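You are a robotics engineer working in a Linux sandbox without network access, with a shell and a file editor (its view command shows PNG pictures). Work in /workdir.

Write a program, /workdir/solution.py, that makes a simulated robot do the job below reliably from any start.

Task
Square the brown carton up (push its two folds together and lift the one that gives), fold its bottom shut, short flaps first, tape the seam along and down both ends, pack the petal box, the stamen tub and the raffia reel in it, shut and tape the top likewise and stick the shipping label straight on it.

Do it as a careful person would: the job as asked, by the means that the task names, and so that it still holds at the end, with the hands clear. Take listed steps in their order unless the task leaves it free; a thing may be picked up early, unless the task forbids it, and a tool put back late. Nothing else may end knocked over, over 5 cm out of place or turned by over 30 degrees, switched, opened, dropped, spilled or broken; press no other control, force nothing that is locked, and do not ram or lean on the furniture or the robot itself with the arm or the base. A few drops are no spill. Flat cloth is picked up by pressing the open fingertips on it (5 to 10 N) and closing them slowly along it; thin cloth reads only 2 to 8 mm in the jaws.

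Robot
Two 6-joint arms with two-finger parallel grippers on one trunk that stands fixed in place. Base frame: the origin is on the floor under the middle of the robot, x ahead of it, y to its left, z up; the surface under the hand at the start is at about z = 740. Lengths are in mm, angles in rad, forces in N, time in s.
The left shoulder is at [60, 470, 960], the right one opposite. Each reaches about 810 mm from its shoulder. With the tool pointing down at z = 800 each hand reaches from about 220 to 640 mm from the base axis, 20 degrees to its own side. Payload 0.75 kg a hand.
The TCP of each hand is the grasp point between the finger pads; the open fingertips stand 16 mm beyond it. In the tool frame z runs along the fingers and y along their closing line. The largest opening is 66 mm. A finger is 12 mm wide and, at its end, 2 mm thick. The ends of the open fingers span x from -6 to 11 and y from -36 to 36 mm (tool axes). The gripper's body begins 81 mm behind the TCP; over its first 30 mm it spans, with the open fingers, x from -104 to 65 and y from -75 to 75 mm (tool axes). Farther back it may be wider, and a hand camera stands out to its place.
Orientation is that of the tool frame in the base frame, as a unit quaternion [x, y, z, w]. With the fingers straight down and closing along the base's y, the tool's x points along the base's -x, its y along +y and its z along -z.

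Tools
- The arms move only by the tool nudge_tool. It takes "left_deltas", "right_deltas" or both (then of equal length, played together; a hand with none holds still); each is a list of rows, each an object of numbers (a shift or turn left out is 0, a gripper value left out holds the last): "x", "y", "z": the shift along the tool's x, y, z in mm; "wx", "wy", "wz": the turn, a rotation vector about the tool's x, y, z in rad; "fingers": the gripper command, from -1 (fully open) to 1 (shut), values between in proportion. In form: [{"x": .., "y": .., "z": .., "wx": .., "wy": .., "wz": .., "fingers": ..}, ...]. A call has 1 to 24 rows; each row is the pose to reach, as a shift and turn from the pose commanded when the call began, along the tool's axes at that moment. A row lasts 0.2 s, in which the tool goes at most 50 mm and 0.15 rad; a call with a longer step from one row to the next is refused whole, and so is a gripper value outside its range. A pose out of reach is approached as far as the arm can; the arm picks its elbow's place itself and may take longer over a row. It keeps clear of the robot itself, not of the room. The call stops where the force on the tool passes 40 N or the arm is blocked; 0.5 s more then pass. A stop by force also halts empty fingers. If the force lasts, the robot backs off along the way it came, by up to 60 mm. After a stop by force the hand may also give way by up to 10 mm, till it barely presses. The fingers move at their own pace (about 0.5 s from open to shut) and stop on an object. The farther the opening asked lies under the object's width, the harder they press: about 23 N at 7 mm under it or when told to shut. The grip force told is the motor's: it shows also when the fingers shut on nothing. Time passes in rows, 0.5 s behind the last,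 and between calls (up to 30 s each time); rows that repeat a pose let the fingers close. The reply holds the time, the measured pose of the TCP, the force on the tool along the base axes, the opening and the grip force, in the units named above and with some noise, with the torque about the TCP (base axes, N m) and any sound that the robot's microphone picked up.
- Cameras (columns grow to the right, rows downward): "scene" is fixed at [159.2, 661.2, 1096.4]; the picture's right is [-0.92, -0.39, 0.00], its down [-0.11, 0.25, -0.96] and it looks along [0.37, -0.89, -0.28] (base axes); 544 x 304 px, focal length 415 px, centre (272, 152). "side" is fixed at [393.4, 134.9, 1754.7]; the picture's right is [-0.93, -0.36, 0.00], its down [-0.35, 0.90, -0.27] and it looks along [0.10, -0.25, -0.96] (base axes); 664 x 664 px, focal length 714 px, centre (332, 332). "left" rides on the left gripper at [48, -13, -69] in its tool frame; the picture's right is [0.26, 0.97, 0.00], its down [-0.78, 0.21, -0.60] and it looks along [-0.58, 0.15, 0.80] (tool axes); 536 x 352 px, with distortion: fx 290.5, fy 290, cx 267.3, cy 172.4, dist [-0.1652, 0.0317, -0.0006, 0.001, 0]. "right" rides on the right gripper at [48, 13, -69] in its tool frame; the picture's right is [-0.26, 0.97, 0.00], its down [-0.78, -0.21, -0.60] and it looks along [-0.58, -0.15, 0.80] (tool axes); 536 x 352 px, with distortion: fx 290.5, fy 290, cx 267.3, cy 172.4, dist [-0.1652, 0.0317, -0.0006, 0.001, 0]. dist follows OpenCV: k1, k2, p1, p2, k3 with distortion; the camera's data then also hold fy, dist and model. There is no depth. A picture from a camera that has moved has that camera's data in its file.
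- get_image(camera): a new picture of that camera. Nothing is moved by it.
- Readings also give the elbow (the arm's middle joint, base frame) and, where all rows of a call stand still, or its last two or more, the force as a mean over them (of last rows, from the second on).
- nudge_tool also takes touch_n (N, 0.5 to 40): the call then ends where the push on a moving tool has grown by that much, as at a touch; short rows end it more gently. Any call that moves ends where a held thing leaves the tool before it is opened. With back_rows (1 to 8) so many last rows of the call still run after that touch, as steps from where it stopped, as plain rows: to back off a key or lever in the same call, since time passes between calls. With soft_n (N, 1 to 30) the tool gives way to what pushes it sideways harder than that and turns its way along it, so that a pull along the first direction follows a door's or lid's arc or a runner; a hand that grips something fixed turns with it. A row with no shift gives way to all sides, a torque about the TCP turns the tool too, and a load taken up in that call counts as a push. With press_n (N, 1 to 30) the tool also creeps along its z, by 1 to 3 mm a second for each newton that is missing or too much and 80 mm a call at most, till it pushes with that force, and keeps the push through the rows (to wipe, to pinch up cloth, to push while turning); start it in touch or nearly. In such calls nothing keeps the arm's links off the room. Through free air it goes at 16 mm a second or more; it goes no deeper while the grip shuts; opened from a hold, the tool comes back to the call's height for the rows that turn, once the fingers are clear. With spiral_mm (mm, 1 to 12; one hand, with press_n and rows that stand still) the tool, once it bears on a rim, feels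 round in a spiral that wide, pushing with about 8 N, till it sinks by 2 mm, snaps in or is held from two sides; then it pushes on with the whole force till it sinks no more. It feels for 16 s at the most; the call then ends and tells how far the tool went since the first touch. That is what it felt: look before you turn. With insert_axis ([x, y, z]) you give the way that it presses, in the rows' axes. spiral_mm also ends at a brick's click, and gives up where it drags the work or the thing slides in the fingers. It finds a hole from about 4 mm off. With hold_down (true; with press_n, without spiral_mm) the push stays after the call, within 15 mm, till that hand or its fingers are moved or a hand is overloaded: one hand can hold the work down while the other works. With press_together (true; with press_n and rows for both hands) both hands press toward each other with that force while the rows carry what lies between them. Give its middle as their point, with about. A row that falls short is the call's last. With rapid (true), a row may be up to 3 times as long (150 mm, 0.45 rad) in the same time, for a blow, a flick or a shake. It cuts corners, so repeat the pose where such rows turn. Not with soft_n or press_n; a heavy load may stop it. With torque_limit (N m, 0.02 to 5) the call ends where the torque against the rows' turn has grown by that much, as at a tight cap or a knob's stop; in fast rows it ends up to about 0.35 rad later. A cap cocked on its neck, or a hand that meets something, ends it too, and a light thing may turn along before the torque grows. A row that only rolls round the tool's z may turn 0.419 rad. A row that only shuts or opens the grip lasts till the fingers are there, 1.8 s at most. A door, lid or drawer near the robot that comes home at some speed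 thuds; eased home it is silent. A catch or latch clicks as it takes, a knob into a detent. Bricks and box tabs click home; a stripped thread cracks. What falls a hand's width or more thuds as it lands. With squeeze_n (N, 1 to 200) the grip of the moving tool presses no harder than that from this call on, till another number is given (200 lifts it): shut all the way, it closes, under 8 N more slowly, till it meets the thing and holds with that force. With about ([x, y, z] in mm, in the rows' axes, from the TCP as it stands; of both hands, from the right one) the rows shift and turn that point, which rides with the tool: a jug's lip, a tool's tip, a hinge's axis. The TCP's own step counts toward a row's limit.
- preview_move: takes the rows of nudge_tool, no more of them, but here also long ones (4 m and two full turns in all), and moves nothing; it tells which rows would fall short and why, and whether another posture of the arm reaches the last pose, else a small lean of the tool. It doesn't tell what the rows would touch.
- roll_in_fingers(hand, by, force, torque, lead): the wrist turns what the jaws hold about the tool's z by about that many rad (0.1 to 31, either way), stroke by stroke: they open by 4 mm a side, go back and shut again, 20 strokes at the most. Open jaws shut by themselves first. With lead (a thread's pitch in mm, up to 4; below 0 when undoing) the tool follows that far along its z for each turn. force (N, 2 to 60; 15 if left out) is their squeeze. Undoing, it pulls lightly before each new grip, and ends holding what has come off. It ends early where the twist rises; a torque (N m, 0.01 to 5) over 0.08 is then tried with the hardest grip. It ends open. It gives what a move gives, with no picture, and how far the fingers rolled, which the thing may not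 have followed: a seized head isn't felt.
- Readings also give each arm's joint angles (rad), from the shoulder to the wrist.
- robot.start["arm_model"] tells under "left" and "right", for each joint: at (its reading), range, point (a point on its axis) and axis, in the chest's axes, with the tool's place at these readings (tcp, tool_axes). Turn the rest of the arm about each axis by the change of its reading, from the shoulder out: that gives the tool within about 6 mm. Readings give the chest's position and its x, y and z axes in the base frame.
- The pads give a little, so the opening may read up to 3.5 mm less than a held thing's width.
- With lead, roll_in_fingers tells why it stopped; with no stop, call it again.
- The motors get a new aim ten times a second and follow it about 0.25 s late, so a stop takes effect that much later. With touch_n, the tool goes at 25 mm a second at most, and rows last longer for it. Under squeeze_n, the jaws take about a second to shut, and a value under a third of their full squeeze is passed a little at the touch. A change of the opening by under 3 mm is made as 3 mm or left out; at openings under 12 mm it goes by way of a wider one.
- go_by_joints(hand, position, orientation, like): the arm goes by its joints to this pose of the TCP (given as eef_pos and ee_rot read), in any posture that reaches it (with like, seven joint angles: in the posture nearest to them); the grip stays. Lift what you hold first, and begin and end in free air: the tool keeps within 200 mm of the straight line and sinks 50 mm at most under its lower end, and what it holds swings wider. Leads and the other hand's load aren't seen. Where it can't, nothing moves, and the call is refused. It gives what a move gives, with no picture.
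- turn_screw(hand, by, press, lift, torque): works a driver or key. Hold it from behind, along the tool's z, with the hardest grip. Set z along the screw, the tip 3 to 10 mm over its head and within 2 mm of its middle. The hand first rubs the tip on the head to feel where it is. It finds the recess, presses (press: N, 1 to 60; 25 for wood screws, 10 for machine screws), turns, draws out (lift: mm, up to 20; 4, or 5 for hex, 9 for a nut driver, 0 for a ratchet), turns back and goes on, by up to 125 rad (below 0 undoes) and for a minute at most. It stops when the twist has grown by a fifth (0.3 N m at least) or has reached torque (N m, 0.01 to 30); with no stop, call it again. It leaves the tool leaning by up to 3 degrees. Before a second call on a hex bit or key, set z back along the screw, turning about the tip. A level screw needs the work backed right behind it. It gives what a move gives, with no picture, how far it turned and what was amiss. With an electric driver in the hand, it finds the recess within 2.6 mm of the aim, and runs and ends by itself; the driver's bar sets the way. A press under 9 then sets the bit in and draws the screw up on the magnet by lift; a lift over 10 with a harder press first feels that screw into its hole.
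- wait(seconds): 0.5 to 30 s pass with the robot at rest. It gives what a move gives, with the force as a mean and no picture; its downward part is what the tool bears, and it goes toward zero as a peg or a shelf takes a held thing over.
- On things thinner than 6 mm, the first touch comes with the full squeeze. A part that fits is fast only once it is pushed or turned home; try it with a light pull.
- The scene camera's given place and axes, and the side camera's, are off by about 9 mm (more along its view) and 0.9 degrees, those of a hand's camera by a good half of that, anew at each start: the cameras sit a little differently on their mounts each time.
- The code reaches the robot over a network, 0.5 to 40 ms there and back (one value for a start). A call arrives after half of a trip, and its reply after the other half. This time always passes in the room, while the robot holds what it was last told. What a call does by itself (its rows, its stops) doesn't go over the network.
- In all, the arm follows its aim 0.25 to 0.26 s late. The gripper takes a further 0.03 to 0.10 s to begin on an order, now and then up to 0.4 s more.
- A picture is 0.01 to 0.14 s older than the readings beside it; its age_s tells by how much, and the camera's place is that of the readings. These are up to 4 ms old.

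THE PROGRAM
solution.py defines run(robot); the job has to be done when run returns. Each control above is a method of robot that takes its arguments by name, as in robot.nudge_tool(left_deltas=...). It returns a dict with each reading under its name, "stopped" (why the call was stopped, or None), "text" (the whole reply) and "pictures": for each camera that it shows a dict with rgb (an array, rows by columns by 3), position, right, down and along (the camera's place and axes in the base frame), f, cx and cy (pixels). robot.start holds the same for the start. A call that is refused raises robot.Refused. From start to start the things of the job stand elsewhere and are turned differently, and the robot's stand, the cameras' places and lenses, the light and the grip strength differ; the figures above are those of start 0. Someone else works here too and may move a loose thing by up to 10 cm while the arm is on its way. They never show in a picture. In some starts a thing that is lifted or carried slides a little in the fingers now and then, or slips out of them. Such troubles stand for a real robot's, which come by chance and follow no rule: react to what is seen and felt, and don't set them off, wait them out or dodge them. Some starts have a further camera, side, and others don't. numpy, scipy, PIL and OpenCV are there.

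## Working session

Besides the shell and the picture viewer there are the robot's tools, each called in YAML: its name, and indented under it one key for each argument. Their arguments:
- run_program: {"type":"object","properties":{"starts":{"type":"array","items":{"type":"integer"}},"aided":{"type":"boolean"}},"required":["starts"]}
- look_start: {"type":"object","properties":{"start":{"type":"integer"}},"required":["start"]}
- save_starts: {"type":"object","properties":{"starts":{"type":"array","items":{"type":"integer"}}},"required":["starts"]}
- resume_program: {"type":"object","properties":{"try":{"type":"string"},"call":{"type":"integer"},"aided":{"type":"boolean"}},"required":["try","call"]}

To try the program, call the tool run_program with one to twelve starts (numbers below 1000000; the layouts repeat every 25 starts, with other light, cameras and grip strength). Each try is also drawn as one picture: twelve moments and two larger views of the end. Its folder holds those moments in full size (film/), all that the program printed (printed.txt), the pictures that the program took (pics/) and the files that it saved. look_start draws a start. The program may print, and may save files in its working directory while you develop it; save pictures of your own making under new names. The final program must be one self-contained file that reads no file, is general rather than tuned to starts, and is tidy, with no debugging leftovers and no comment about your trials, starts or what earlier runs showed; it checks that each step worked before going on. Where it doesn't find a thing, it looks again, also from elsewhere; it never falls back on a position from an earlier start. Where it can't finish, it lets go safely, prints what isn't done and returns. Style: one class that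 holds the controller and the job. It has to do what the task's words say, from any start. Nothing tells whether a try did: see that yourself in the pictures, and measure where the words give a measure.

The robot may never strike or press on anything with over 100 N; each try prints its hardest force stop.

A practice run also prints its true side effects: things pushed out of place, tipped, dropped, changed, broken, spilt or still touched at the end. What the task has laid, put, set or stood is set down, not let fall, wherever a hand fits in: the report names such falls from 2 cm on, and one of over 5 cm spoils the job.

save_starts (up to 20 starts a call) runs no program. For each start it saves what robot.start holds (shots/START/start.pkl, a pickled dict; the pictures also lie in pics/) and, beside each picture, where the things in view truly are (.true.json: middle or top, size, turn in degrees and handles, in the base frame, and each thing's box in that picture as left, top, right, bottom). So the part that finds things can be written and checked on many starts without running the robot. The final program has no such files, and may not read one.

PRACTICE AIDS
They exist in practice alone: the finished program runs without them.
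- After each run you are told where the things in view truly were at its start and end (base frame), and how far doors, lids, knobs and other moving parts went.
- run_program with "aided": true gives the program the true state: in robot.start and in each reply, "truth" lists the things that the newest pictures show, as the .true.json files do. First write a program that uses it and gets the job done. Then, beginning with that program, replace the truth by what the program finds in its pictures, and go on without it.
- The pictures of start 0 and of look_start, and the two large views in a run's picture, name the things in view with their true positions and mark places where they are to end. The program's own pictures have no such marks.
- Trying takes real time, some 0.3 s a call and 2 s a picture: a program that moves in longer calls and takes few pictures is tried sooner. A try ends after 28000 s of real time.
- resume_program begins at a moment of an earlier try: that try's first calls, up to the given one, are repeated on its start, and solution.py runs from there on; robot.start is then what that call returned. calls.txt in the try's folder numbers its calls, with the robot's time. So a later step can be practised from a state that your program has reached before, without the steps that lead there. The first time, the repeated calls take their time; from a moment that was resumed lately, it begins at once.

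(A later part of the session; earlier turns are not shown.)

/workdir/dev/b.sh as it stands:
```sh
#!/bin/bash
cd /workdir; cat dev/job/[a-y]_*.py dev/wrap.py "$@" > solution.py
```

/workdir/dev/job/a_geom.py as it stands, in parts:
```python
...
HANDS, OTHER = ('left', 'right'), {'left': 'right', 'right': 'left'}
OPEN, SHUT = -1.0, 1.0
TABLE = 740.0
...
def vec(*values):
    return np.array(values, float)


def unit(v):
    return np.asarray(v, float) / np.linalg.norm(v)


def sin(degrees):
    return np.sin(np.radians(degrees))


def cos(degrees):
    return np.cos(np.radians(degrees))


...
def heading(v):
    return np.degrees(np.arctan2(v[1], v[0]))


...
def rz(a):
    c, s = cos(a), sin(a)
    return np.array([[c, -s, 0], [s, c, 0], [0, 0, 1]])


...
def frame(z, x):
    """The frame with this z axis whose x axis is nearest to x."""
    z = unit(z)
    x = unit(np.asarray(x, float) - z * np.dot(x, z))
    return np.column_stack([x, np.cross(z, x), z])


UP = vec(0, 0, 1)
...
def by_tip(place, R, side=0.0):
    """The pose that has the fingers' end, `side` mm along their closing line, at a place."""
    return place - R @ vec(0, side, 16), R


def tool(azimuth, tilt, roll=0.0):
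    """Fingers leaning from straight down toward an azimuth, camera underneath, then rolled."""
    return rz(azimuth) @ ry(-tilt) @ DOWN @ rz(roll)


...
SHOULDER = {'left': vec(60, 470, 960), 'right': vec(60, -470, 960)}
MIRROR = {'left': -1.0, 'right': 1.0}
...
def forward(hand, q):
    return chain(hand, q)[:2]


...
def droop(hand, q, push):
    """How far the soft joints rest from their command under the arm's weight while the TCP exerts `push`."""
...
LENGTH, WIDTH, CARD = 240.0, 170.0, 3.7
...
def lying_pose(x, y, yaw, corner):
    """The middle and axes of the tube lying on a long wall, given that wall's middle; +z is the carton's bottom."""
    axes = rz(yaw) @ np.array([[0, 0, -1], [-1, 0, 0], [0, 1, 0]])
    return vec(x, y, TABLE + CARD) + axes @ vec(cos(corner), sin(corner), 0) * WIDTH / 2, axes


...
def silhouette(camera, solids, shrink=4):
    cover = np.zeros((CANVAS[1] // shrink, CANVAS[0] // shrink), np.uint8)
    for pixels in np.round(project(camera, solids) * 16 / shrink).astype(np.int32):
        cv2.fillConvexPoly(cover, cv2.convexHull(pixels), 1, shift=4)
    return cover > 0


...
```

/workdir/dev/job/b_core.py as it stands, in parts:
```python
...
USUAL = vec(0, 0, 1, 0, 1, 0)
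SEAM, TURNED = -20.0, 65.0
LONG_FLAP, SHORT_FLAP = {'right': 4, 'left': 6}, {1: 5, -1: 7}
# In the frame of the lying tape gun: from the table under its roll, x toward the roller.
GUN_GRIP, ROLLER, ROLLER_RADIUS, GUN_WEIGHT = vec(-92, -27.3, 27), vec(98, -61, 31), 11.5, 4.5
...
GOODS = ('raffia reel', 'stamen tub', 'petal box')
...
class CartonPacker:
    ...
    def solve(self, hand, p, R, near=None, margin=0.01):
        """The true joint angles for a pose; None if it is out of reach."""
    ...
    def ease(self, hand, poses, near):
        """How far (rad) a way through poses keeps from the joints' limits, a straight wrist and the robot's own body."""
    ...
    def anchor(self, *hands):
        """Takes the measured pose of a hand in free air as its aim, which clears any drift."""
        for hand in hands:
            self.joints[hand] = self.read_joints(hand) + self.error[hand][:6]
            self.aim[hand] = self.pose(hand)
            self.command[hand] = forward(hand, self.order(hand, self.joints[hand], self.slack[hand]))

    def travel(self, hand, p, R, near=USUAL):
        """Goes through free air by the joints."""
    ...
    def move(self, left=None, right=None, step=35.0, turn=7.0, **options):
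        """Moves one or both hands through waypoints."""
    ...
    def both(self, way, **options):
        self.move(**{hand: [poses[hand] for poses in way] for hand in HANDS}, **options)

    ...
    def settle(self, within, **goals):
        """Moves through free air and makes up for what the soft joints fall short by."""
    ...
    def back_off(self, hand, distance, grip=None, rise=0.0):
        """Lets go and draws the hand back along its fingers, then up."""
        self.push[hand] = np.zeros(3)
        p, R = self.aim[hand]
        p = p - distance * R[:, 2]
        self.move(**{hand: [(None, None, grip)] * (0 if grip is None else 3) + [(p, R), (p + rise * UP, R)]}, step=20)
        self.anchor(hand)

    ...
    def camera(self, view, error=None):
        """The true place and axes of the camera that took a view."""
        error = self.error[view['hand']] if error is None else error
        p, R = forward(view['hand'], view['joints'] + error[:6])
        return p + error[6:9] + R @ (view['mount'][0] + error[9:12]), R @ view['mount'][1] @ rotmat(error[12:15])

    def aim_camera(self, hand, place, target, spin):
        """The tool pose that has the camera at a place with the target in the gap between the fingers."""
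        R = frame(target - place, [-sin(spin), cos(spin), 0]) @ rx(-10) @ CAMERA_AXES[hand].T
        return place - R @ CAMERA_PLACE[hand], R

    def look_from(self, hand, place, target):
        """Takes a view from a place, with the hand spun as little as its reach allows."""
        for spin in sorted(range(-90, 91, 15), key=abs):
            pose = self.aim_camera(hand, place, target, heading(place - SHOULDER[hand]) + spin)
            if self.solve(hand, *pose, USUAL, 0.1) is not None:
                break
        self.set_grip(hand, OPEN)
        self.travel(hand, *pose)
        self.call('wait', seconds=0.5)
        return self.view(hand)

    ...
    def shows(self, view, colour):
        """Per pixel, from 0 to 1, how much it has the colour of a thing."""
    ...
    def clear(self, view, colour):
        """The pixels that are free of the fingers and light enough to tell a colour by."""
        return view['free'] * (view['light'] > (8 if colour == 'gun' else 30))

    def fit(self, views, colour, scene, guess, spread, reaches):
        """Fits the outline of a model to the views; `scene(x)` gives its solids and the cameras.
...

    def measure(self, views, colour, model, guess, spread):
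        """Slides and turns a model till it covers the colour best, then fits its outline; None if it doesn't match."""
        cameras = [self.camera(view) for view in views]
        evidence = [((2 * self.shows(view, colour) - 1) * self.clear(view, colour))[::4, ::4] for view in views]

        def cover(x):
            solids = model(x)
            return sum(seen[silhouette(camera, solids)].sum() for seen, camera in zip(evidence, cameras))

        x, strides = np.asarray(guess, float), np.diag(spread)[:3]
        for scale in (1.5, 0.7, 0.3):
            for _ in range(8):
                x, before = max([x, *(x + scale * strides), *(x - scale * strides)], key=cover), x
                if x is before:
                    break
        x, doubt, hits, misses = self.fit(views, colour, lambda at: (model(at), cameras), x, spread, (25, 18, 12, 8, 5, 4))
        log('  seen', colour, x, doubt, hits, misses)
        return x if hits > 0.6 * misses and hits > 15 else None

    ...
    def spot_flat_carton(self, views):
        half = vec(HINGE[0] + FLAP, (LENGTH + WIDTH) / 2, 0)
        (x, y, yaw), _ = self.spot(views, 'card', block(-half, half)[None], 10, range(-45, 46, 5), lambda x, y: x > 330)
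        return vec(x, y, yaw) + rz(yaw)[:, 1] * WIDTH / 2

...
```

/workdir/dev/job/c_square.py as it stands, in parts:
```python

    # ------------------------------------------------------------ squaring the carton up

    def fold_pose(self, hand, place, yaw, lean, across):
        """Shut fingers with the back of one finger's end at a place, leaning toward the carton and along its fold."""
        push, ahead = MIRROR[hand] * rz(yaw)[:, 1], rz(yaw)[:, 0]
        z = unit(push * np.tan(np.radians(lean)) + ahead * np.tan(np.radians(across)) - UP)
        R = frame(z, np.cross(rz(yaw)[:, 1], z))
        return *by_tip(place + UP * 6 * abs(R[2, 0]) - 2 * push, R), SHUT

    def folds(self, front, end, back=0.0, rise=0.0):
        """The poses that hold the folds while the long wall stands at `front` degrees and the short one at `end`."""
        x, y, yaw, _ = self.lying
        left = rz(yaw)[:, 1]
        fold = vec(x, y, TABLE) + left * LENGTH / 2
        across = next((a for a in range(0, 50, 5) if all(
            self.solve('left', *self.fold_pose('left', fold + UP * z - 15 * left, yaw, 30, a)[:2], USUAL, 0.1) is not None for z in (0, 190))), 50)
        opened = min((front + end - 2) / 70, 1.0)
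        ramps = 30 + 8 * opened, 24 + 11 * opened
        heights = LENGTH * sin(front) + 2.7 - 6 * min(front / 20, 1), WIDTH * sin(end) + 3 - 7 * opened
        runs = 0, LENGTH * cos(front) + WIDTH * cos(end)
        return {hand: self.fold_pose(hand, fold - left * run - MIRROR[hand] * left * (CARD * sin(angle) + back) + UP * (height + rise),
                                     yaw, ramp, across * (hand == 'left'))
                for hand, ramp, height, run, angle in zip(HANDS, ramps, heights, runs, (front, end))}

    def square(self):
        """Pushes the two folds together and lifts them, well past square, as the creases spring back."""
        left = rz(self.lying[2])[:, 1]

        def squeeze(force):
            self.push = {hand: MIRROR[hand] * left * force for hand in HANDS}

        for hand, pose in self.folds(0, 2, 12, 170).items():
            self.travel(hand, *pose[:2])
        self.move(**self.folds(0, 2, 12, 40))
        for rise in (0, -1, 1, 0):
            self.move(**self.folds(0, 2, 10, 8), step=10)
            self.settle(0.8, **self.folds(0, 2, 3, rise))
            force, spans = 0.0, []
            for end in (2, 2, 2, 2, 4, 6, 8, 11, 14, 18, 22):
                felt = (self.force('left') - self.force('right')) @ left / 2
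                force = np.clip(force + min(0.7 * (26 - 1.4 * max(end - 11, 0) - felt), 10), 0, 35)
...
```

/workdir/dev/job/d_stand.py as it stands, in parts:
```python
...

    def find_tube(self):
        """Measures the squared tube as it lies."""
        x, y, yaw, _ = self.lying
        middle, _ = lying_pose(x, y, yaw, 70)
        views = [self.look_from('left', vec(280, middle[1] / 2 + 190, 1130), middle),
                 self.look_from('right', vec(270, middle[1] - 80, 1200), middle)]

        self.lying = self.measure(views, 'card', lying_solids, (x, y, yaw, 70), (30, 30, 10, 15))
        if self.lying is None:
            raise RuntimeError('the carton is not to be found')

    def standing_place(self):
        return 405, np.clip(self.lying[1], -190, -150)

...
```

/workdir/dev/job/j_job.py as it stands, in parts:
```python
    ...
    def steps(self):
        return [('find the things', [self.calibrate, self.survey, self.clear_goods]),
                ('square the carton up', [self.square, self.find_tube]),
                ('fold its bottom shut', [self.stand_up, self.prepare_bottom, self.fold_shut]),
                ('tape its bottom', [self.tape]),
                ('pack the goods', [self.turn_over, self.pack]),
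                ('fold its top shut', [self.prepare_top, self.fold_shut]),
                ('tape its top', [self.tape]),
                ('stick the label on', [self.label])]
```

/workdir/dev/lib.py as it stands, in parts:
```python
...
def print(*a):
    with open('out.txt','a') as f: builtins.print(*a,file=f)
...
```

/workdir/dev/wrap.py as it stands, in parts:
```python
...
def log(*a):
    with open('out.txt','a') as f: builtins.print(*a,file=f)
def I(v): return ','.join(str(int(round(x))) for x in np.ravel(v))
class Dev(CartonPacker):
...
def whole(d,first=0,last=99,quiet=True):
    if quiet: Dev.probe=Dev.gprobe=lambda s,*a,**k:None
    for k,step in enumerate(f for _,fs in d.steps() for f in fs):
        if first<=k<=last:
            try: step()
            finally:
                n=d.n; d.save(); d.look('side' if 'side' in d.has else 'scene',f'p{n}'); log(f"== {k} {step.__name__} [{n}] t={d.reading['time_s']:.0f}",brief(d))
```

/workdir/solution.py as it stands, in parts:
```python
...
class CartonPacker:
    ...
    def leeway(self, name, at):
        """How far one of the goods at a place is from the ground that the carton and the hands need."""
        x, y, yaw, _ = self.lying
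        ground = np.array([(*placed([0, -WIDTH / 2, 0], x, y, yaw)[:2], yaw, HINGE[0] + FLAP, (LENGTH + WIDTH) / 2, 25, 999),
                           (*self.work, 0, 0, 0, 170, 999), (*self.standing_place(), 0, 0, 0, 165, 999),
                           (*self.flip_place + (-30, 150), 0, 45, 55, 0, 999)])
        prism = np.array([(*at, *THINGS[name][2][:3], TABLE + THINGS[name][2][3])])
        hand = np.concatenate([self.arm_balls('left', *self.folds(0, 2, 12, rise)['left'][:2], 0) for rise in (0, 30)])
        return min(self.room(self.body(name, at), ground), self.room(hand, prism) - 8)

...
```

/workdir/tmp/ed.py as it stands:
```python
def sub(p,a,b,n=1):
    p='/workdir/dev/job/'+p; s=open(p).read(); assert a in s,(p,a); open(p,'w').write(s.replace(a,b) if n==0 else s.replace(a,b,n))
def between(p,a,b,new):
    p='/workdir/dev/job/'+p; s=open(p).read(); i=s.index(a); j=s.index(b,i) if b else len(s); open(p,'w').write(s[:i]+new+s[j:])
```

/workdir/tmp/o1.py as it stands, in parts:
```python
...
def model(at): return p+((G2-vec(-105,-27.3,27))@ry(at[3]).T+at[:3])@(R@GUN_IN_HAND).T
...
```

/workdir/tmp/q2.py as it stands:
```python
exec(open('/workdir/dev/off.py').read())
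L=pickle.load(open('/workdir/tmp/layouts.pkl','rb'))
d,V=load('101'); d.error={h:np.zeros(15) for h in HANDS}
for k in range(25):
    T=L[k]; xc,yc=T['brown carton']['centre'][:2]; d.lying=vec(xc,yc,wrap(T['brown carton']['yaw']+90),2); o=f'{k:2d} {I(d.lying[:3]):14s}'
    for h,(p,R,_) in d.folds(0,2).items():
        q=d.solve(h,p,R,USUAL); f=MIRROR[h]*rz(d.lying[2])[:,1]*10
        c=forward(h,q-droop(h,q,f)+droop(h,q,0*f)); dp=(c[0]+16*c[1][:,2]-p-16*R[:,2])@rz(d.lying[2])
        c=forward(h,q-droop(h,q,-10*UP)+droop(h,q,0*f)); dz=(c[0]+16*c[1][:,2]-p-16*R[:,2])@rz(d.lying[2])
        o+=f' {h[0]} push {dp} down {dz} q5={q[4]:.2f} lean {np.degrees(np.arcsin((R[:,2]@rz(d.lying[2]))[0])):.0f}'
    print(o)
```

```bash
cd /workdir; python3 - <<'E'
s=open('tmp/q2.py').read()
s=s.replace("        c=forward(h,q-droop(h,q,f)","        if q is None: o+=' '+h+' NONE'; continue\n        c=forward(h,q-droop(h,q,f)")
s=s.replace("        o+=f' {h[0]} push","        if h=='left': o+=f' {h[0]} push")
s=s.replace("    print(o)","    print(o,'|',*[n.split()[-1]+' '+I(vec(*T[n]['centre'][:2])-(xc,yc)) for n in GOODS+('shipping label',)])")
open('tmp/q2.py','w').write(s)
E
python3 tmp/q2.py
```

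```text
 0 514,-193,-12   l push [-14.1 -23.5   5.9] down [ -6.4   6.2 -21.4] q5=0.23 lean 46 | reel 21,305 tub -17,422 box -60,315 label 101,297
 1 392,-128,17    l push [-2.2 -7.5  7.5] down [ -2.8   7.8 -12.9] q5=0.33 lean 0 | reel 47,211 tub 67,314 box -74,296 label 190,234
 2 435,-215,0     l push [-10.6 -12.6   7.3] down [ -5.2   7.8 -18.9] q5=0.49 lean 17 | reel -10,230 tub -10,330 box -132,237 label 114,270
 3 535,-165,0     l push [-13.8 -17.7   6.4] down [ -5.1   6.7 -19.6] q5=0.40 lean 46 | reel -10,230 tub -10,330 box -116,250 label 114,270
 4 481,-191,3     l push [-11.  -12.9   7.2] down [ -5.4   7.7 -19.1] q5=0.51 lean 17 | reel -53,294 tub -52,400 box -152,400 label 54,323
 5 434,-282,27    left NONE | reel 61,287 tub 72,386 box -61,366 label 156,336
 6 499,-199,15    l push [-9.5 -8.9  7.4] down [ -2.4   7.8 -19.2] q5=0.82 lean 46 | reel -16,227 tub -25,329 box -121,208 label 63,255
 7 458,-187,1     l push [-10.7 -12.8   6.7] down [ -5.5   7.1 -18. ] q5=0.64 lean 9 | reel -67,244 tub -5,356 box -138,350 label 109,266
 8 395,-196,-1    l push [ -9.2 -11.4   6.6] down [ -4.9   7.  -16.4] q5=0.73 lean 0 | reel 5,280 tub 13,376 box -93,272 label 140,341
 9 433,-36,-14    l push [ -6.9 -16.8   3.3] down [ -6.3   3.5 -12.2] q5=0.88 lean -0 | reel 9,271 tub 20,379 box -114,322 label 127,344
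10 485,-115,0     l push [-10.1 -14.5   5.6] down [ -5.7   5.9 -15.7] q5=0.82 lean 0 | reel -10,230 tub -10,330 box -110,275 label 114,270
11 516,-50,4      l push [ -8.8 -14.    5.2] down [ -5.8   5.4 -14.2] q5=0.76 lean -0 | reel -20,188 tub 9,315 box -101,313 label 106,254
12 476,-81,11     l push [-6.4 -9.9  6.2] down [ -4.8   6.5 -13.5] q5=0.55 lean -0 | reel -21,273 tub -34,346 box -154,230 label 77,240
13 484,-89,4      l push [ -8.5 -12.6   5.7] down [ -5.5   5.9 -14.4] q5=0.70 lean -0 | reel -4,170 tub -9,304 box -116,269 label 101,213
14 447,-156,2     l push [ -9.3 -12.1   6.3] down [ -5.2   6.7 -16. ] q5=0.74 lean -0 | reel 5,264 tub 5,370 box -122,325 label 132,289
15 500,-205,-15   l push [-13.8 -24.4   5.8] down [ -6.7   6.1 -21.9] q5=0.22 lean 46 | reel -15,296 tub -38,372 box -132,322 label 130,349
16 403,-209,30    l push [ 1.1 -6.6  8.6] down [  0.7   9.1 -16.7] q5=0.49 lean -0 | reel -12,206 tub 30,310 box -86,331 label 112,269
17 507,-146,-6    l push [-11.9 -18.    5.3] down [ -7.2   5.6 -18.6] q5=0.58 lean 17 | reel -39,288 tub -32,390 box -137,352 label 66,301
18 388,-218,0     l push [ -9.2 -10.8   7.1] down [ -4.8   7.5 -17.3] q5=0.65 lean 4 | reel 39,308 tub 13,431 box -67,320 label 115,336
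19 385,-165,0     l push [ -7.6 -10.7   6.4] down [ -4.9   6.7 -14.7] q5=0.62 lean 0 | reel -10,230 tub -10,330 box -81,225 label 114,270
20 489,-201,11    l push [-10.6 -10.3   7.4] down [ -2.8   7.8 -19. ] q5=0.73 lean 46 | reel 43,242 tub 13,357 box -71,243 label 147,348
21 452,-134,25    l push [-2.  -7.3  8.2] down [ -1.9   8.6 -14.7] q5=0.38 lean -0 | reel -26,219 tub -30,299 box -129,216 label 73,262
22 435,-15,0      l push [ -5.7 -11.5   4.2] down [ -5.5   4.4 -10.5] q5=0.62 lean 0 | reel -10,230 tub -10,330 box -108,318 label 114,270
23 531,-194,-4    l push [-14.9 -19.8   6.5] down [ -5.5   6.8 -21.2] q5=0.39 lean 46 | reel -56,233 tub -57,353 box -156,368 label 54,281
24 435,-107,8     l push [-6.  -9.6  6.3] down [ -4.6   6.6 -13.3] q5=0.53 lean -0 | reel 13,239 tub 62,361 box -76,311 label 151,302
```

```bash
cd /workdir; cat tmp/ed.py; cat > tmp/e1.py <<'E'
exec(open('/workdir/tmp/ed.py').read())
sub('b_core','''        for spin in sorted(range(-90, 91, 15), key=abs):
            pose = self.aim_camera(hand, place, target, heading(place - SHOULDER[hand]) + spin)
''','''        for nearer, spin in itertools.product(range(0, 300, 30), sorted(range(-90, 91, 15), key=abs)):
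            at = place + nearer * unit(SHOULDER[hand] - place)
            pose = self.aim_camera(hand, at, target, heading(place - SHOULDER[hand]) + spin)
''')
between('b_core','    def measure(','        x, doubt, hits, misses = self.fit(views, colour, lambda at','''    def measure(self, views, colour, model, guesses, spread):
        """Slides and turns a model till it covers the colour best, then fits its outline; None if it doesn't match."""
        cameras = [self.camera(view) for view in views]
        evidence = [((2 * self.shows(view, colour) - 1) * self.clear(view, colour))[::4, ::4] for view in views]

        def cover(x):
            solids = model(x)
            return sum(seen[silhouette(camera, solids)].sum() for seen, camera in zip(evidence, cameras))

        def climb(x):
            for strides in np.multiply.outer((1.5, 0.7, 0.3), np.diag(spread)[:3]):
                for _ in range(8):
                    x, before = max([x, *(x + strides), *(x - strides)], key=cover), x
                    if x is before:
                        break
            return x

        x = max(map(climb, np.array(guesses, float, ndmin=2)), key=cover)
''')
open('/workdir/dev/job/c_square.py','w').write('''
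    # ------------------------------------------------------------ squaring the carton up

    def find_tube(self):
        """Measures the carton as it lies, flat or opened."""
        for _ in range(3):
            x, y, yaw, _ = self.lying
            middle, _ = lying_pose(x, y, yaw, 50)
            views = [self.look_from('left', vec(280, middle[1] / 2 + 190, 1130), middle),
                     self.look_from('right', vec(270, middle[1] - 80, 1200), middle)]
            guesses = [(x, y, yaw, corner) for corner in (2, 25, 50, 72)] + [(*self.spot_flat_carton(views), 2)]
            lying = self.measure(views, 'card', lying_solids, guesses, (30, 30, 10, 15))
            if lying is not None:
                self.lying = lying
                return
            self.lying[:3] = guesses[-1][:3]
        raise RuntimeError('the carton is not to be found')

    def squaring_place(self):
        """The place nearest to the lying carton at which the left hand gets at its fold with ease."""
        x, y, yaw, _ = self.lying
        away = vec(x, y) + rz(yaw)[:2, 1] * LENGTH / 2 - SHOULDER['left'][:2]
        excess = np.linalg.norm(away) - FOLD_REACH
        return vec(x, y) - (excess + 15) * (excess > 0) * unit(away)

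    def drag_carton(self, place):
        """The right hand's fingertips press on the flat carton and slide it to a place."""
        def at(xy, rise):
            return *by_tip(vec(*xy, TABLE + 2 * CARD + rise), tool(self.lying[2], 0)), OPEN

        start = self.lying[:2]
        self.travel('right', *at(start, 120)[:2])
        self.settle(2, right=at(start, 20))
        self.push['right'] = -10 * UP
        self.move(right=at(start, 0), step=6)
        self.push['right'] = np.r_[6 * unit(place - start), -10]
        self.move(right=at(place, 0), step=8)
        self.probe()
        self.back_off('right', 0, None, 120)

    def fold_pose(self, hand, place, yaw, lean, across):
        """Shut fingers with the back of one finger's end at a place, leaning toward the carton and along its fold."""
        push, ahead = MIRROR[hand] * rz(yaw)[:, 1], rz(yaw)[:, 0]
        z = unit(push * np.tan(np.radians(lean)) + ahead * np.tan(np.radians(across)) - UP)
        R = frame(z, np.cross(rz(yaw)[:, 1], z))
        return *by_tip(place + UP * 6 * abs(R[2, 0]) - 2 * push, R), SHUT

    def folds(self, lying, front, end, back=0.0, rise=0.0):
        """The poses that hold the folds while the long wall stands at `front` degrees and the short one at `end`."""
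        x, y, yaw, _ = lying
        left = rz(yaw)[:, 1]
        fold = vec(x, y, TABLE) + left * LENGTH / 2
        across = next((a for a in range(0, 50, 5) if all(
            self.solve('left', *self.fold_pose('left', fold + UP * z - 15 * left, yaw, 30, a)[:2], USUAL, 0.1) is not None for z in (0, 190))), 50)
        opened = min((front + end - 2) / 70, 1.0)
        ramps = 30 + 8 * opened, 24 + 11 * opened
        heights = LENGTH * sin(front) + 2.7 - 6 * min(front / 20, 1), WIDTH * sin(end) + 3 - 7 * opened
        runs = 0, LENGTH * cos(front) + WIDTH * cos(end)
        return {hand: self.fold_pose(hand, fold - left * run - MIRROR[hand] * left * (CARD * sin(angle) + back) + UP * (height + rise),
                                     yaw, ramp, across * (hand == 'left'))
                for hand, ramp, height, run, angle in zip(HANDS, ramps, heights, runs, (front, end))}

    def squeeze(self, left, right, down=0.0):
        """Has the hands push the folds together; the left fingertips also bear down on the table."""
        along = rz(self.lying[2])[:, 1]
        self.push = {'left': -left * along - down * UP, 'right': right * along}

    def break_open(self, rise):
        """Pushes the flat carton's folds together and lifts the right one; tells whether it gives."""
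        force, spans = 0.0, []
        self.squeeze(0, 0, 6)
        self.move(**self.folds(self.lying, 0, 2, 2, rise))
        for end in (2, 2, 2, 2, 2, 4, 6, 8, 11, 14, 18, 22):
            felt = (self.force('left') - self.force('right')) @ rz(self.lying[2])[:, 1] / 2
            before, force = force, np.clip(force + min(0.7 * (26 - 1.4 * max(end - 11, 0) - felt), 8), 0, 35)
            self.squeeze(min(before, force), force, 6)
            self.move(**self.folds(self.lying, 0, end, 0, rise), step=5)
            spans.append(np.linalg.norm(np.subtract(*[p + 16 * R[:, 2] for p, R in map(self.pose, HANDS)])))
            if spans[-1] < LENGTH + WIDTH * cos(end) - 15:
                break
        log(np.array(spans))
        return len(spans) == 12 and spans[-1] < spans[4] - 3

    def open_out(self, rise):
        """Opens the carton well past square, as its creases spring back, and lets it down again."""
        corner = self.lying[3] if self.lying[3] > 10 else 2
        for hand, pose in self.folds(self.lying, 0, corner, 12, 170).items():
            self.travel(hand, *pose[:2])
        self.both([self.folds(self.lying, 0, corner, 12, 40), self.folds(self.lying, 0, corner, 10, 15)], step=20)
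        self.settle(0.8, **self.folds(self.lying, 0, corner, 4, 2))
        if corner > 10 or self.break_open(rise):
            for front, end, force in ((4, 24, 8), (12, 28, 5), (22, 34, 3), (30, 40, 2), (37, 48, 2), (43, 57, 2), (49, 63, 2), (54, 70, 2), (62, 80, 3)):
                self.squeeze(force, force)
                self.move(**self.folds(self.lying, front, max(end, corner)), step=12)
            self.probe()
            way = [(50, 68), (40, 58), (30, 50), (15, 61), (4, 70), (1, 74, 25)]
        else:
            self.move(**self.folds(self.lying, 0, 4), step=8)
            way = [(0, 2, 15, 2)]
        self.squeeze(0, 0)
        self.both([self.folds(self.lying, *station) for station in way], step=12)
        self.move(**self.folds(self.lying, *way[-1][:2], 50, 130))
        self.anchor(*HANDS)

    def square(self):
        for rise in (0, 0, -1.5, 1.5, 0, -1.5, 1.5):
            place = self.squaring_place()
            if self.lying[3] < 10 and np.linalg.norm(place - self.lying[:2]) > 1:
                self.drag_carton(place)
            else:
                self.open_out(rise)
            self.find_tube()
            if self.lying[3] > 62:
                return
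        raise RuntimeError('the carton does not open')

    def probe(self):
        pass
''')
between('d_stand','    def find_tube(','    def standing_place','')
sub('b_core','SEAM, TURNED = -20.0, 65.0\n','SEAM, TURNED = -20.0, 65.0\nFOLD_REACH = 670.0\n')
sub('c_goods',"        x, y, yaw, _ = self.lying\n        ground","        x, y, yaw, _ = lying = np.r_[self.squaring_place(), self.lying[2:]]\n        ground")
sub('c_goods',"self.folds(0, 2, 12, rise)","self.folds(lying, 0, 2, 12, rise)")
sub('j_job',"[self.square, self.find_tube]","[self.square]")
E
python3 tmp/e1.py; python3 tmp/o8.py 2>&1 | cut -c1-250
```

```text
def sub(p,a,b,n=1):
    p='/workdir/dev/job/'+p; s=open(p).read(); assert a in s,(p,a); open(p,'w').write(s.replace(a,b) if n==0 else s.replace(a,b,n))
def between(p,a,b,new):
    p='/workdir/dev/job/'+p; s=open(p).read(); i=s.index(a); j=s.index(b,i) if b else len(s); open(p,'w').write(s[:i]+new+s[j:])
0 left:26,132,5 pack L1.0 s0.8 L0.7 p0.7 L0.7 r0.9 label (0, -90) e0.27 r49 2s
1 left:19,64,16 pack r0.7 L1.0 s1.0 L1.0 p1.0 label (-30, -90) e0.25 r46 0s
2 | r 425,15,-90(-24) L1.0->365,70,0(17) | p 303,22,-69(-33) L0.3->345,170,60(86) left:17,38,86 pack r1.0 L1.0 s1.0 L1.0 p0.9 label (-15, -90) e0.37 r30 1s
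3 | r 525,65,-90(-2) L1.0->445,170,0(59) | p 419,85,-38(-16) L0.8->485,250,0(134) left:59,59,134 pack L1.0 s0.9 L1.0 r0.8 L1.0 p0.5 label (0, 90) e0.23 r25 3s
4 left:12,110,129 pack L1.0 s1.0 L1.0 r1.0 L1.0 p1.0 label (-30, -90) e0.15 r19 1s
5 | p 373,84,-75(-9) L1.0->364,90,0(26) left:-24,64,27 pack r0.6 L1.0 s1.0 L1.0 p1.0 label (-15, -90) e0.31 r40 1s
6 | p 378,9,-88(-33) L1.0->389,150,-90(58) | r 483,28,-87(-24) L0.5->549,170,0(123) left:124,74,59 pack L1.0 s1.0 L1.0 r1.0 L1.0 p0.9 label (-15, -90) e0.35 r18 2s
7 left:2,63,82 pack r1.0 L1.0 s0.9 L1.0 p0.8 label (-30, -90) e0.20 r19 0s
8 | r 400,84,-88(-5) L1.0->385,110,0(18) left:18,82,5 pack r0.8 p0.9 L1.0 s1.0 label (0, 90) e0.34 r51 0s
9 left:13,97,82 pack L1.0 s0.8 L1.0 r0.8 L1.0 p0.7 label (15, -90) e0.23 r68 2s
10 | r 475,115,-90(-14) L1.0->415,270,0(110) left:110,37,25 pack L1.0 s0.9 L1.0 r0.9 L1.0 p0.9 label (0, 90) e0.33 r60 2s
11 | r 496,138,87(-22) L1.0->406,190,0(21) left:22,25,26 pack L1.0 s0.8 L1.0 r0.8 L1.0 p0.1 label (0, 90) e0.31 r120 4s
12 | r 455,192,-85(-3) L0.6->526,270,0(95) left:96,56,36 pack L1.0 s0.8 L1.0 r0.9 L1.0 p0.8 label (0, 90) e0.34 r51 3s
13 | r 480,81,82(-22) L1.0->394,250,0(73) left:73,11,18 pack L1.0 s0.9 L1.0 r0.9 L1.0 p0.8 label (-30, -90) e0.15 r20 1s
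14 | r 452,108,-62(-13) L1.0->377,230,0(107) left:108,76,53 pack L1.0 s1.0 L1.0 r1.0 L1.0 p1.0 label (0, 90) e0.37 r68 1s
15 left:10,86,43 pack L1.0 s1.0 L1.0 r0.8 L1.0 p0.8 label (0, 90) e0.31 r114 2s
16 | r 391,-3,-89(-24) L1.0->393,170,0(116) left:116,46,46 pack L0.9 s1.0 L1.0 r1.0 L1.0 p0.9 label (-15, -90) e0.41 r21 1s
17 left:15,100,82 pack L1.0 s0.9 L1.0 r0.9 L1.0 p0.8 label (-15, 90) e0.40 r44 2s
18 left:30,137,49 pack L1.0 s1.0 L1.0 p1.0 L0.3 r1.0 label (-30, 90) e0.25 r26 1s
19 | r 375,65,-90(-14) L1.0->295,170,0(80) | p 304,60,82(-3) L1.0->335,250,0(123) left:80,37,123 pack L1.0 s1.0 L1.0 r1.0 L1.0 p1.0 label (-30, 90) e0.25 r26 1s
20 | r 532,41,-78(-2) L0.9->419,130,0(71) | p 418,42,10(-15) L0.9->419,230,0(165) left:72,101,166 pack L1.0 s0.9 L1.0 r0.9 L1.0 p0.9 label (0, 90) e0.32 r119 2s
21 | p 323,82,88(-3) L1.0->342,210,-90(42) left:19,45,42 pack r0.6 L1.0 s1.0 L1.0 p0.9 label (0, 90) e0.36 r30 1s
22 | r 425,215,-90(-14) L1.0->325,190,0(16) left:16,37,58 pack L1.0 s0.8 L1.0 r0.8 L1.0 p0.7 label (0, 90) e0.37 r44 2s
23 | r 475,39,79(-21) L0.9->421,70,0(18) left:19,67,85 pack r0.9 L1.0 s0.9 L1.0 p0.6 label (-30, -90) e0.11 r-5 1s
24 | r 448,132,74(-5) L1.0->465,150,0(12) left:12,99,6 pack L1.0 s1.0 L1.0 r1.0 L1.0 p1.0 label (0, 90) e0.37 r80 1sTraceback (most recent call last):
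  File "/workdir/tmp/e1.py", line 2, in <module>
    sub('b_core','''        for spin in sorted(range(-90, 91, 15), key=abs):
    ~~~^^^^^^^^^^^^^^^^^^^^^^^^^^^^^^^^^^^^^^^^^^^^^^^^^^^^^^^^^^^^^^^^^^^^^
                pose = self.aim_camera(hand, place, target, heading(place - SHOULDER[hand]) + spin)
                ^^^^^^^^^^^^^^^^^^^^^^^^^^^^^^^^^^^^^^^^^^^^^^^^^^^^^^^^^^^^^^^^^^^^^^^^^^^^^^^^^^^
    ...<2 lines>...
                pose = self.aim_camera(hand, at, target, heading(place - SHOULDER[hand]) + spin)
                ^^^^^^^^^^^^^^^^^^^^^^^^^^^^^^^^^^^^^^^^^^^^^^^^^^^^^^^^^^^^^^^^^^^^^^^^^^^^^^^^
    ''')
    ^^^^
  File "<string>", line 3, in sub
FileNotFoundError: [Errno 2] No such file or directory: '/workdir/dev/job/b_core'
```

```bash
cd /workdir; sed -i "s#p='/workdir/dev/job/'+p;#p='/workdir/dev/job/'+p.removesuffix('.py')+'.py';#" tmp/ed.py; echo "sub('d_stand','np.clip(self.lying[1], -190, -150)','np.clip(self.squaring_place()[1], -190, -150)')" >> tmp/e1.py; python3 tmp/e1.py; cat > dev/a1.py <<'E'
def main(robot):
    whole(Dev(robot),0,4)
E
bash dev/b.sh dev/a1.py; cat dev/mock.py | head -50
```

```text
"""kinematic dry run of solution.py: mock.py run call"""
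import sys,os,pickle,glob,runpy,traceback,numpy as np
G=runpy.run_path('/workdir/solution.py'); globals().update({k:G[k] for k in('forward','inverse','droop','HANDS','rotmat','Rotation','vec')})
class Mock:
    class Refused(Exception): pass
    def __init__(s,st):
        s.r=dict(st['reading']); s.start=s.r; s.cmd=dict(st['command'])
        s.q={h:np.delete(np.array(s.r[h+'_joint angles']),2) for h in HANDS}
    def reply(s):
        r=dict(s.r); r.update(stopped=None,text='',pictures={})
        for h in HANDS:
            q=inverse(h,*s.cmd[h],s.q[h])
            if q is not None: s.q[h]=q+droop(h,q,np.zeros(3))
            r[h+'_joint angles']=np.insert(s.q[h],2,0).tolist()
        return r
    def nudge_tool(s,**kw):
        for h in HANDS:
            p,R=s.cmd[h]
            for o in kw.get(h+'_deltas') or []:
                s.cmd[h]=(p+R@vec(*[o.get(k,0) for k in 'xyz']),R@rotmat([o.get(k,0) for k in('wx','wy','wz')]))
                q=inverse(h,*s.cmd[h],s.q[h]); s.q[h]=s.q[h] if q is None else q
        return s.reply()
    def go_by_joints(s,hand,position,orientation,like=None):
        s.cmd[hand]=(vec(*position),Rotation.from_quat(orientation).as_matrix()); s.q[hand]=np.delete(vec(*like),2); return s.reply()
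    def wait(s,seconds): return s.reply()
    def get_image(s,camera):
        p=dict(pickle.load(open('/workdir/shots/9/start.pkl','rb'))['pictures'][camera]); return dict(text='',stopped=None,pictures={camera:p})
st=pickle.load(open(glob.glob(f'/workdir/runs/{sys.argv[1]}*/state{sys.argv[2]}.pkl')[0],'rb'))
G['Dev'].fit=lambda s,v,c,sc,g,sp,r:(np.asarray(g,float),np.zeros(len(g)),999,0)
G['Dev'].spot=lambda s,v,c,so,h,y,w:(next(t for t in s.things.values() if w(t[0],t[1])),1.0)
G['Dev'].measure=lambda s,v,c,m,g,sp,*a,**k:np.asarray(g,float)
os.makedirs('/tmp/mock',exist_ok=True); os.chdir('/tmp/mock'); open('out.txt','w').close()
G['run'](Mock(st)); o=open('out.txt').read()
print(o if os.environ.get('V') else o[o.index('TRACE'):] if 'TRACE' in o else 'mock ok')
```

run_program:
  starts: [0,1,5,16]
  aided: true

```text
start 0: the program ran to its end; ended at 235 s after 214 calls; force stops 0; side effects: none; picture: runs/112_start0/film.png
truly, at the start (base frame, mm): brown carton middle [514.0, -193.0, 742.0], turned -102.0 degrees; petal box middle [454.0, 122.0, 760.0], turned -87.0 degrees; brown carton inside top [471.0, -183.0, 828.0], turned -102.0 degrees; stamen tub middle [497.0, 229.0, 769.0], turned -86.0 degrees; raffia reel middle [535.0, 112.0, 765.0], turned -92.0 degrees; shipping label middle [615.0, 104.0, 815.0], turned -88.0 degrees; brown carton front bottom flap middle [423.0, -173.0, 742.0], turned to 0.0 degrees (shut 90.0, open 0.0); brown carton left bottom flap middle [434.0, -139.0, 749.0], turned to 0.0 degrees (shut 90.0, open 0.0); brown carton back bottom flap middle [387.0, -339.0, 752.0], turned to 0.0 degrees (shut 90.0, open 0.0); brown carton left wall middle [522.0, -158.0, 749.0], turned to 2.0 degrees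 (shut 90.0, open 0.0); brown carton right bottom flap middle [383.0, -374.0, 745.0], turned to -0.0 degrees (shut 90.0, open 0.0); brown carton back wall middle [478.0, -359.0, 752.0], turned to 178.0 degrees (shut 90.0, open 0.0); brown carton left top flap middle [610.0, -177.0, 749.0], turned to 0.0 degrees (shut 90.0, open 0.0); brown carton front top flap middle [606.0, -212.0, 742.0], turned to 0.0 degrees (shut 90.0, open 0.0); brown carton back top flap middle [570.0, -379.0, 752.0], turned to 0.0 degrees (shut 90.0, open 0.0); label feeder middle [641.0, 105.0, 777.0], turned -88.0 degrees
truly, at the end (base frame, mm): brown carton middle [479.0, -131.0, 742.0], turned -102.0 degrees; petal box middle [408.0, 166.0, 760.0], turned -90.0 degrees; stamen tub middle [497.0, 229.0, 769.0], turned -86.0 degrees; raffia reel middle [568.0, 208.0, 765.0], turned -142.0 degrees; shipping label middle [615.0, 104.0, 815.0], turned -88.0 degrees; brown carton back wall middle [466.0, -194.0, 903.0], turned to 112.3 degrees (shut 90.0, open 0.0); brown carton back top flap middle [558.0, -213.0, 903.0], turned to 0.0 degrees (shut 90.0, open 0.0); brown carton back bottom flap middle [374.0, -174.0, 903.0], turned to 0.0 degrees (shut 90.0, open 0.0); brown carton right wall middle [448.0, -281.0, 822.0], turned to 67.7 degrees (shut 90.0, open 0.0); brown carton right top flap middle [536.0, -300.0, 821.0], turned to -0.0 degrees (shut 90.0, open 0.0); brown carton right bottom flap middle [360.0, -263.0, 821.0], turned to -0.0 degrees (shut 90.0, open 0.0); brown carton left wall middle [498.0, -43.0, 823.0], turned to 67.7 degrees (shut 90.0, open 0.0); brown carton left top flap middle [586.0, -61.0, 823.0], turned to 0.0 degrees (shut 90.0, open 0.0); brown carton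 left bottom flap middle [410.0, -25.0, 823.0], turned to 0.0 degrees (shut 90.0, open 0.0); brown carton front top flap middle [571.0, -150.0, 742.0], turned to 0.6 degrees (shut 90.0, open 0.0); brown carton front bottom flap middle [388.0, -111.0, 742.0], turned to 0.1 degrees (shut 90.0, open 0.0)
truly, parts that move: brown carton front bottom flap turns from 90 (shut) to 0 (open) degrees: 0 at the start, 0 to 0.1 on the way, 0.1 at the end; brown carton left bottom flap turns from 90 (shut) to 0 (open) degrees: 0 at the start, 0 to 0 on the way, 0 at the end; brown carton back bottom flap turns from 90 (shut) to 0 (open) degrees: 0 at the start, 0 to 0 on the way, 0 at the end; brown carton left wall turns from 90 (shut) to 0 (open) degrees: 2 at the start, 2 to 135 on the way, 67.7 at the end; brown carton right bottom flap turns from 90 (shut) to 0 (open) degrees: -0 at the start, -0 to -0 on the way, -0 at the end; brown carton back wall turns from 90 (shut) to 0 (open) degrees: 178 at the start, 45 to 178 on the way, 112.3 at the end; brown carton left top flap turns from 90 (shut) to 0 (open) degrees: 0 at the start, 0 to 0 on the way, 0 at the end; brown carton front top flap turns from 90 (shut) to 0 (open) degrees: 0 at the start, 0 to 0.6 on the way, 0.6 at the end

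start 1: the program ran to its end; ended at 253 s after 213 calls; force stops 1, the hardest at 40 N; side effects: order petals is still touched; picture: runs/112_start1/film.png
truly, at the start (base frame, mm): brown carton middle [392.0, -128.0, 742.0], turned -73.0 degrees; petal box middle [318.0, 168.0, 760.0], turned 165.0 degrees; brown carton inside top [349.0, -141.0, 828.0], turned -73.0 degrees; stamen tub middle [459.0, 186.0, 769.0], turned -103.0 degrees; raffia reel middle [439.0, 83.0, 765.0], turned -80.0 degrees; shipping label middle [582.0, 106.0, 815.0], turned -65.0 degrees; brown carton left bottom flap middle [295.0, -121.0, 749.0], turned to 0.0 degrees (shut 90.0, open 0.0); brown carton front bottom flap middle [302.0, -156.0, 742.0], turned to 0.0 degrees (shut 90.0, open 0.0); brown carton left wall middle [381.0, -94.0, 749.0], turned to 2.0 degrees (shut 90.0, open 0.0); brown carton back bottom flap middle [352.0, -318.0, 752.0], turned to 0.0 degrees (shut 90.0, open 0.0); brown carton back wall middle [442.0, -290.0, 752.0], turned to 178.0 degrees (shut 90.0, open 0.0); brown carton left top flap middle [467.0, -68.0, 749.0], turned to 0.0 degrees (shut 90.0, open 0.0); brown carton front top flap middle [481.0, -100.0, 742.0], turned to 0.0 degrees (shut 90.0, open 0.0); brown carton back top flap middle [531.0, -263.0, 752.0], turned to 0.0 degrees (shut 90.0, open 0.0)
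truly, at the end (base frame, mm): petal box middle [305.0, 220.0, 770.0], turned -174.0 degrees; brown carton inside top [313.0, 62.0, 828.0], turned -81.0 degrees; stamen tub middle [460.0, 229.0, 769.0], turned -102.0 degrees; raffia reel middle [410.0, 220.0, 765.0], turned -53.0 degrees; shipping label middle [582.0, 106.0, 815.0], turned -65.0 degrees; brown carton left wall middle [352.0, 105.0, 762.0], turned to 10.9 degrees (shut 90.0, open 0.0); brown carton right wall middle [389.0, -133.0, 758.0], turned to 10.9 degrees (shut 90.0, open 0.0); brown carton left top flap middle [441.0, 119.0, 762.0], turned to 0.2 degrees (shut 90.0, open 0.0); brown carton left bottom flap middle [263.0, 91.0, 762.0], turned to -0.0 degrees (shut 90.0, open 0.0); brown carton back wall middle [383.0, -96.0, 778.0], turned to 169.1 degrees (shut 90.0, open 0.0); brown carton right bottom flap middle [300.0, -146.0, 758.0], turned to -0.0 degrees (shut 90.0, open 0.0); brown carton right top flap middle [477.0, -119.0, 758.0], turned to -0.0 degrees (shut 90.0, open 0.0); brown carton front top flap middle [450.0, 83.0, 742.0], turned to 0.2 degrees (shut 90.0, open 0.0); brown carton front bottom flap middle [265.0, 54.0, 742.0], turned to 0.5 degrees (shut 90.0, open 0.0); brown carton back bottom flap middle [290.0, -111.0, 778.0], turned to 0.0 degrees (shut 90.0, open 0.0); brown carton back top flap middle [476.0, -82.0, 778.0], turned to 0.0 degrees (shut 90.0, open 0.0)
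truly, parts that move: brown carton left bottom flap turns from 90 (shut) to 0 (open) degrees: 0 at the start, 0 to 0 on the way, -0 at the end; brown carton front bottom flap turns from 90 (shut) to 0 (open) degrees: 0 at the start, 0 to 0.8 on the way, 0.5 at the end; brown carton left wall turns from 90 (shut) to 0 (open) degrees: 2 at the start, 2 to 135 on the way, 10.9 at the end; brown carton back bottom flap turns from 90 (shut) to 0 (open) degrees: 0 at the start, 0 to 0 on the way, 0 at the end; brown carton back wall turns from 90 (shut) to 0 (open) degrees: 178 at the start, 45 to 178 on the way, 169.1 at the end; brown carton left top flap turns from 90 (shut) to 0 (open) degrees: 0 at the start, 0 to 0.7 on the way, 0.2 at the end; brown carton front top flap turns from 90 (shut) to 0 (open) degrees: 0 at the start, 0 to 0.2 on the way, 0.2 at the end; brown carton back top flap turns from 90 (shut) to 0 (open) degrees: 0 at the start, 0 to 0 on the way, 0 at the end

start 5: the program ran to its end; ended at 201 s after 177 calls; force stops 0; side effects: carton back bottom is still touched; picture: runs/112_start5/film.png
truly, at the start (base frame, mm): brown carton middle [434.0, -282.0, 742.0], turned -63.0 degrees; petal box middle [373.0, 84.0, 760.0], turned -75.0 degrees; brown carton inside top [395.0, -302.0, 828.0], turned -63.0 degrees; stamen tub middle [506.0, 104.0, 769.0], turned -87.0 degrees; raffia reel middle [495.0, 5.0, 765.0], turned -96.0 degrees; shipping label middle [590.0, 54.0, 815.0], turned -89.0 degrees; brown carton left bottom flap middle [338.0, -291.0, 749.0], turned to 0.0 degrees (shut 90.0, open 0.0); brown carton front bottom flap middle [351.0, -324.0, 742.0], turned to 0.0 degrees (shut 90.0, open 0.0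); brown carton left wall middle [419.0, -250.0, 749.0], turned to 2.0 degrees (shut 90.0, open 0.0); brown carton back bottom flap middle [427.0, -476.0, 752.0], turned to 0.0 degrees (shut 90.0, open 0.0); brown carton left top flap middle [499.0, -210.0, 749.0], turned to 0.0 degrees (shut 90.0, open 0.0); brown carton front top flap middle [518.0, -240.0, 742.0], turned to 0.0 degrees (shut 90.0, open 0.0); brown carton back wall middle [511.0, -434.0, 752.0], turned to 178.0 degrees (shut 90.0, open 0.0); brown carton back top flap middle [595.0, -391.0, 752.0], turned to 0.0 degrees (shut 90.0, open 0.0); label feeder middle [616.0, 55.0, 777.0], turned -89.0 degrees; red tape gun middle [516.0, -620.0, 769.0], turned -14.0 degrees
truly, at the end (base frame, mm): brown carton middle [341.0, -138.0, 879.0], turned -115.0 degrees; petal box middle [383.0, 90.0, 760.0], turned 0.0 degrees; brown carton inside top [420.0, -174.0, 923.0], turned -115.0 degrees; stamen tub middle [506.0, 104.0, 769.0], turned -87.0 degrees; raffia reel middle [495.0, 5.0, 765.0], turned -96.0 degrees; shipping label middle [590.0, 54.0, 815.0], turned -89.0 degrees; brown carton back bottom flap middle [477.0, -247.0, 973.0], turned to -1.1 degrees (shut 90.0, open 0.0); brown carton back wall middle [475.0, -248.0, 879.0], turned to 104.8 degrees (shut 90.0, open 0.0); brown carton right bottom flap middle [357.0, -301.0, 972.0], turned to -0.0 degrees (shut 90.0, open 0.0); brown carton left bottom flap middle [461.0, -81.0, 966.0], turned to 0.0 degrees (shut 90.0, open 0.0); brown carton right wall middle [356.0, -303.0, 882.0], turned to 75.2 degrees (shut 90.0, open 0.0); brown carton front bottom flap middle [342.0, -136.0, 973.0], turned to 0.1 degrees (shut 90.0, open 0.0);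 brown carton left wall middle [460.0, -83.0, 876.0], turned to 75.2 degrees (shut 90.0, open 0.0); brown carton back top flap middle [473.0, -250.0, 785.0], turned to 0.1 degrees (shut 90.0, open 0.0); brown carton right top flap middle [355.0, -304.0, 792.0], turned to 1.4 degrees (shut 90.0, open 0.0); brown carton left top flap middle [459.0, -85.0, 786.0], turned to -0.2 degrees (shut 90.0, open 0.0)
truly, parts that move: brown carton left bottom flap turns from 90 (shut) to 0 (open) degrees: 0 at the start, 0 to 0 on the way, 0 at the end; brown carton front bottom flap turns from 90 (shut) to 0 (open) degrees: 0 at the start, 0 to 0.1 on the way, 0.1 at the end; brown carton left wall turns from 90 (shut) to 0 (open) degrees: 2 at the start, 2 to 135 on the way, 75.2 at the end; brown carton back bottom flap turns from 90 (shut) to 0 (open) degrees: 0 at the start, -19.9 to 0 on the way, -1.1 at the end; brown carton left top flap turns from 90 (shut) to 0 (open) degrees: 0 at the start, -0.2 to 0 on the way, -0.2 at the end; brown carton front top flap turns from 90 (shut) to 0 (open) degrees: 0 at the start, 0 to 2.6 on the way, 2.6 at the end; brown carton back wall turns from 90 (shut) to 0 (open) degrees: 178 at the start, 45 to 178 on the way, 104.8 at the end; brown carton back top flap turns from 90 (shut) to 0 (open) degrees: 0 at the start, 0 to 0.1 on the way, 0.1 at the end

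start 16: the program ran to its end; ended at 186 s after 168 calls; force stops 0; side effects: carton back bottom is still touched; picture: runs/112_start16/film.png
truly, at the start (base frame, mm): brown carton middle [403.0, -209.0, 742.0], turned -60.0 degrees; petal box middle [317.0, 122.0, 760.0], turned 140.0 degrees; brown carton inside top [365.0, -231.0, 828.0], turned -60.0 degrees; stamen tub middle [433.0, 101.0, 769.0], turned -90.0 degrees; raffia reel middle [391.0, -3.0, 765.0], turned -89.0 degrees; shipping label middle [515.0, 60.0, 815.0], turned -89.0 degrees; brown carton back bottom flap middle [407.0, -403.0, 752.0], turned to 0.0 degrees (shut 90.0, open 0.0); brown carton back wall middle [489.0, -356.0, 752.0], turned to 178.0 degrees (shut 90.0, open 0.0); brown carton back top flap middle [570.0, -308.0, 752.0], turned to 0.0 degrees (shut 90.0, open 0.0); label feeder middle [541.0, 60.0, 777.0], turned -89.0 degrees; brown carton front bottom flap middle [322.0, -256.0, 742.0], turned to 0.0 degrees (shut 90.0, open 0.0); brown carton left bottom flap middle [308.0, -223.0, 749.0], turned to 0.0 degrees (shut 90.0, open 0.0); brown carton left wall middle [386.0, -178.0, 749.0], turned to 2.0 degrees (shut 90.0, open 0.0); brown carton left top flap middle [463.0, -133.0, 749.0], turned to 0.0 degrees (shut 90.0, open 0.0); brown carton front top flap middle [484.0, -162.0, 742.0], turned to 0.0 degrees (shut 90.0, open 0.0); carton leaflet middle [757.0, -319.0, 873.0], turned -83.0 degrees
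truly, at the end (base frame, mm): brown carton middle [343.0, -136.0, 878.0], turned -116.0 degrees; petal box middle [317.0, 122.0, 760.0], turned 140.0 degrees; brown carton inside top [421.0, -174.0, 922.0], turned -116.0 degrees; stamen tub middle [433.0, 101.0, 769.0], turned -90.0 degrees; raffia reel middle [393.0, 170.0, 765.0], turned -136.0 degrees; shipping label middle [515.0, 60.0, 815.0], turned -89.0 degrees; brown carton back bottom flap middle [476.0, -248.0, 972.0], turned to -0.2 degrees (shut 90.0, open 0.0); brown carton back wall middle [475.0, -248.0, 878.0], turned to 104.8 degrees (shut 90.0, open 0.0); brown carton right bottom flap middle [356.0, -301.0, 969.0], turned to -0.0 degrees (shut 90.0, open 0.0); brown carton right wall middle [356.0, -302.0, 879.0], turned to 75.2 degrees (shut 90.0, open 0.0); brown carton left bottom flap middle [463.0, -82.0, 966.0], turned to 0.0 degrees (shut 90.0, open 0.0); brown carton front bottom flap middle [343.0, -136.0, 972.0], turned to 0.1 degrees (shut 90.0, open 0.0); brown carton left wall middle [462.0, -83.0, 876.0], turned to 75.2 degrees (shut 90.0, open 0.0); brown carton back top flap middle [475.0, -249.0, 784.0], turned to 0.0 degrees (shut 90.0, open 0.0); brown carton right top flap middle [355.0, -302.0, 789.0], turned to 0.8 degrees (shut 90.0, open 0.0); brown carton left top flap middle [462.0, -84.0, 786.0], turned to 0.0 degrees (shut 90.0, open 0.0)
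truly, parts that move: brown carton back bottom flap turns from 90 (shut) to 0 (open) degrees: 0 at the start, -13 to 0.1 on the way, -0.2 at the end; brown carton back wall turns from 90 (shut) to 0 (open) degrees: 178 at the start, 45 to 178 on the way, 104.8 at the end; brown carton back top flap turns from 90 (shut) to 0 (open) degrees: 0 at the start, 0 to 0 on the way, 0 at the end; brown carton front bottom flap turns from 90 (shut) to 0 (open) degrees: 0 at the start, 0 to 0.1 on the way, 0.1 at the end; brown carton left bottom flap turns from 90 (shut) to 0 (open) degrees: 0 at the start, 0 to 0 on the way, 0 at the end; brown carton left wall turns from 90 (shut) to 0 (open) degrees: 2 at the start, 2 to 135 on the way, 75.2 at the end; brown carton left top flap turns from 90 (shut) to 0 (open) degrees: 0 at the start, 0 to 0 on the way, 0 at the end; brown carton front top flap turns from 90 (shut) to 0 (open) degrees: 0 at the start, 0 to 0.1 on the way, 0 at the end
```

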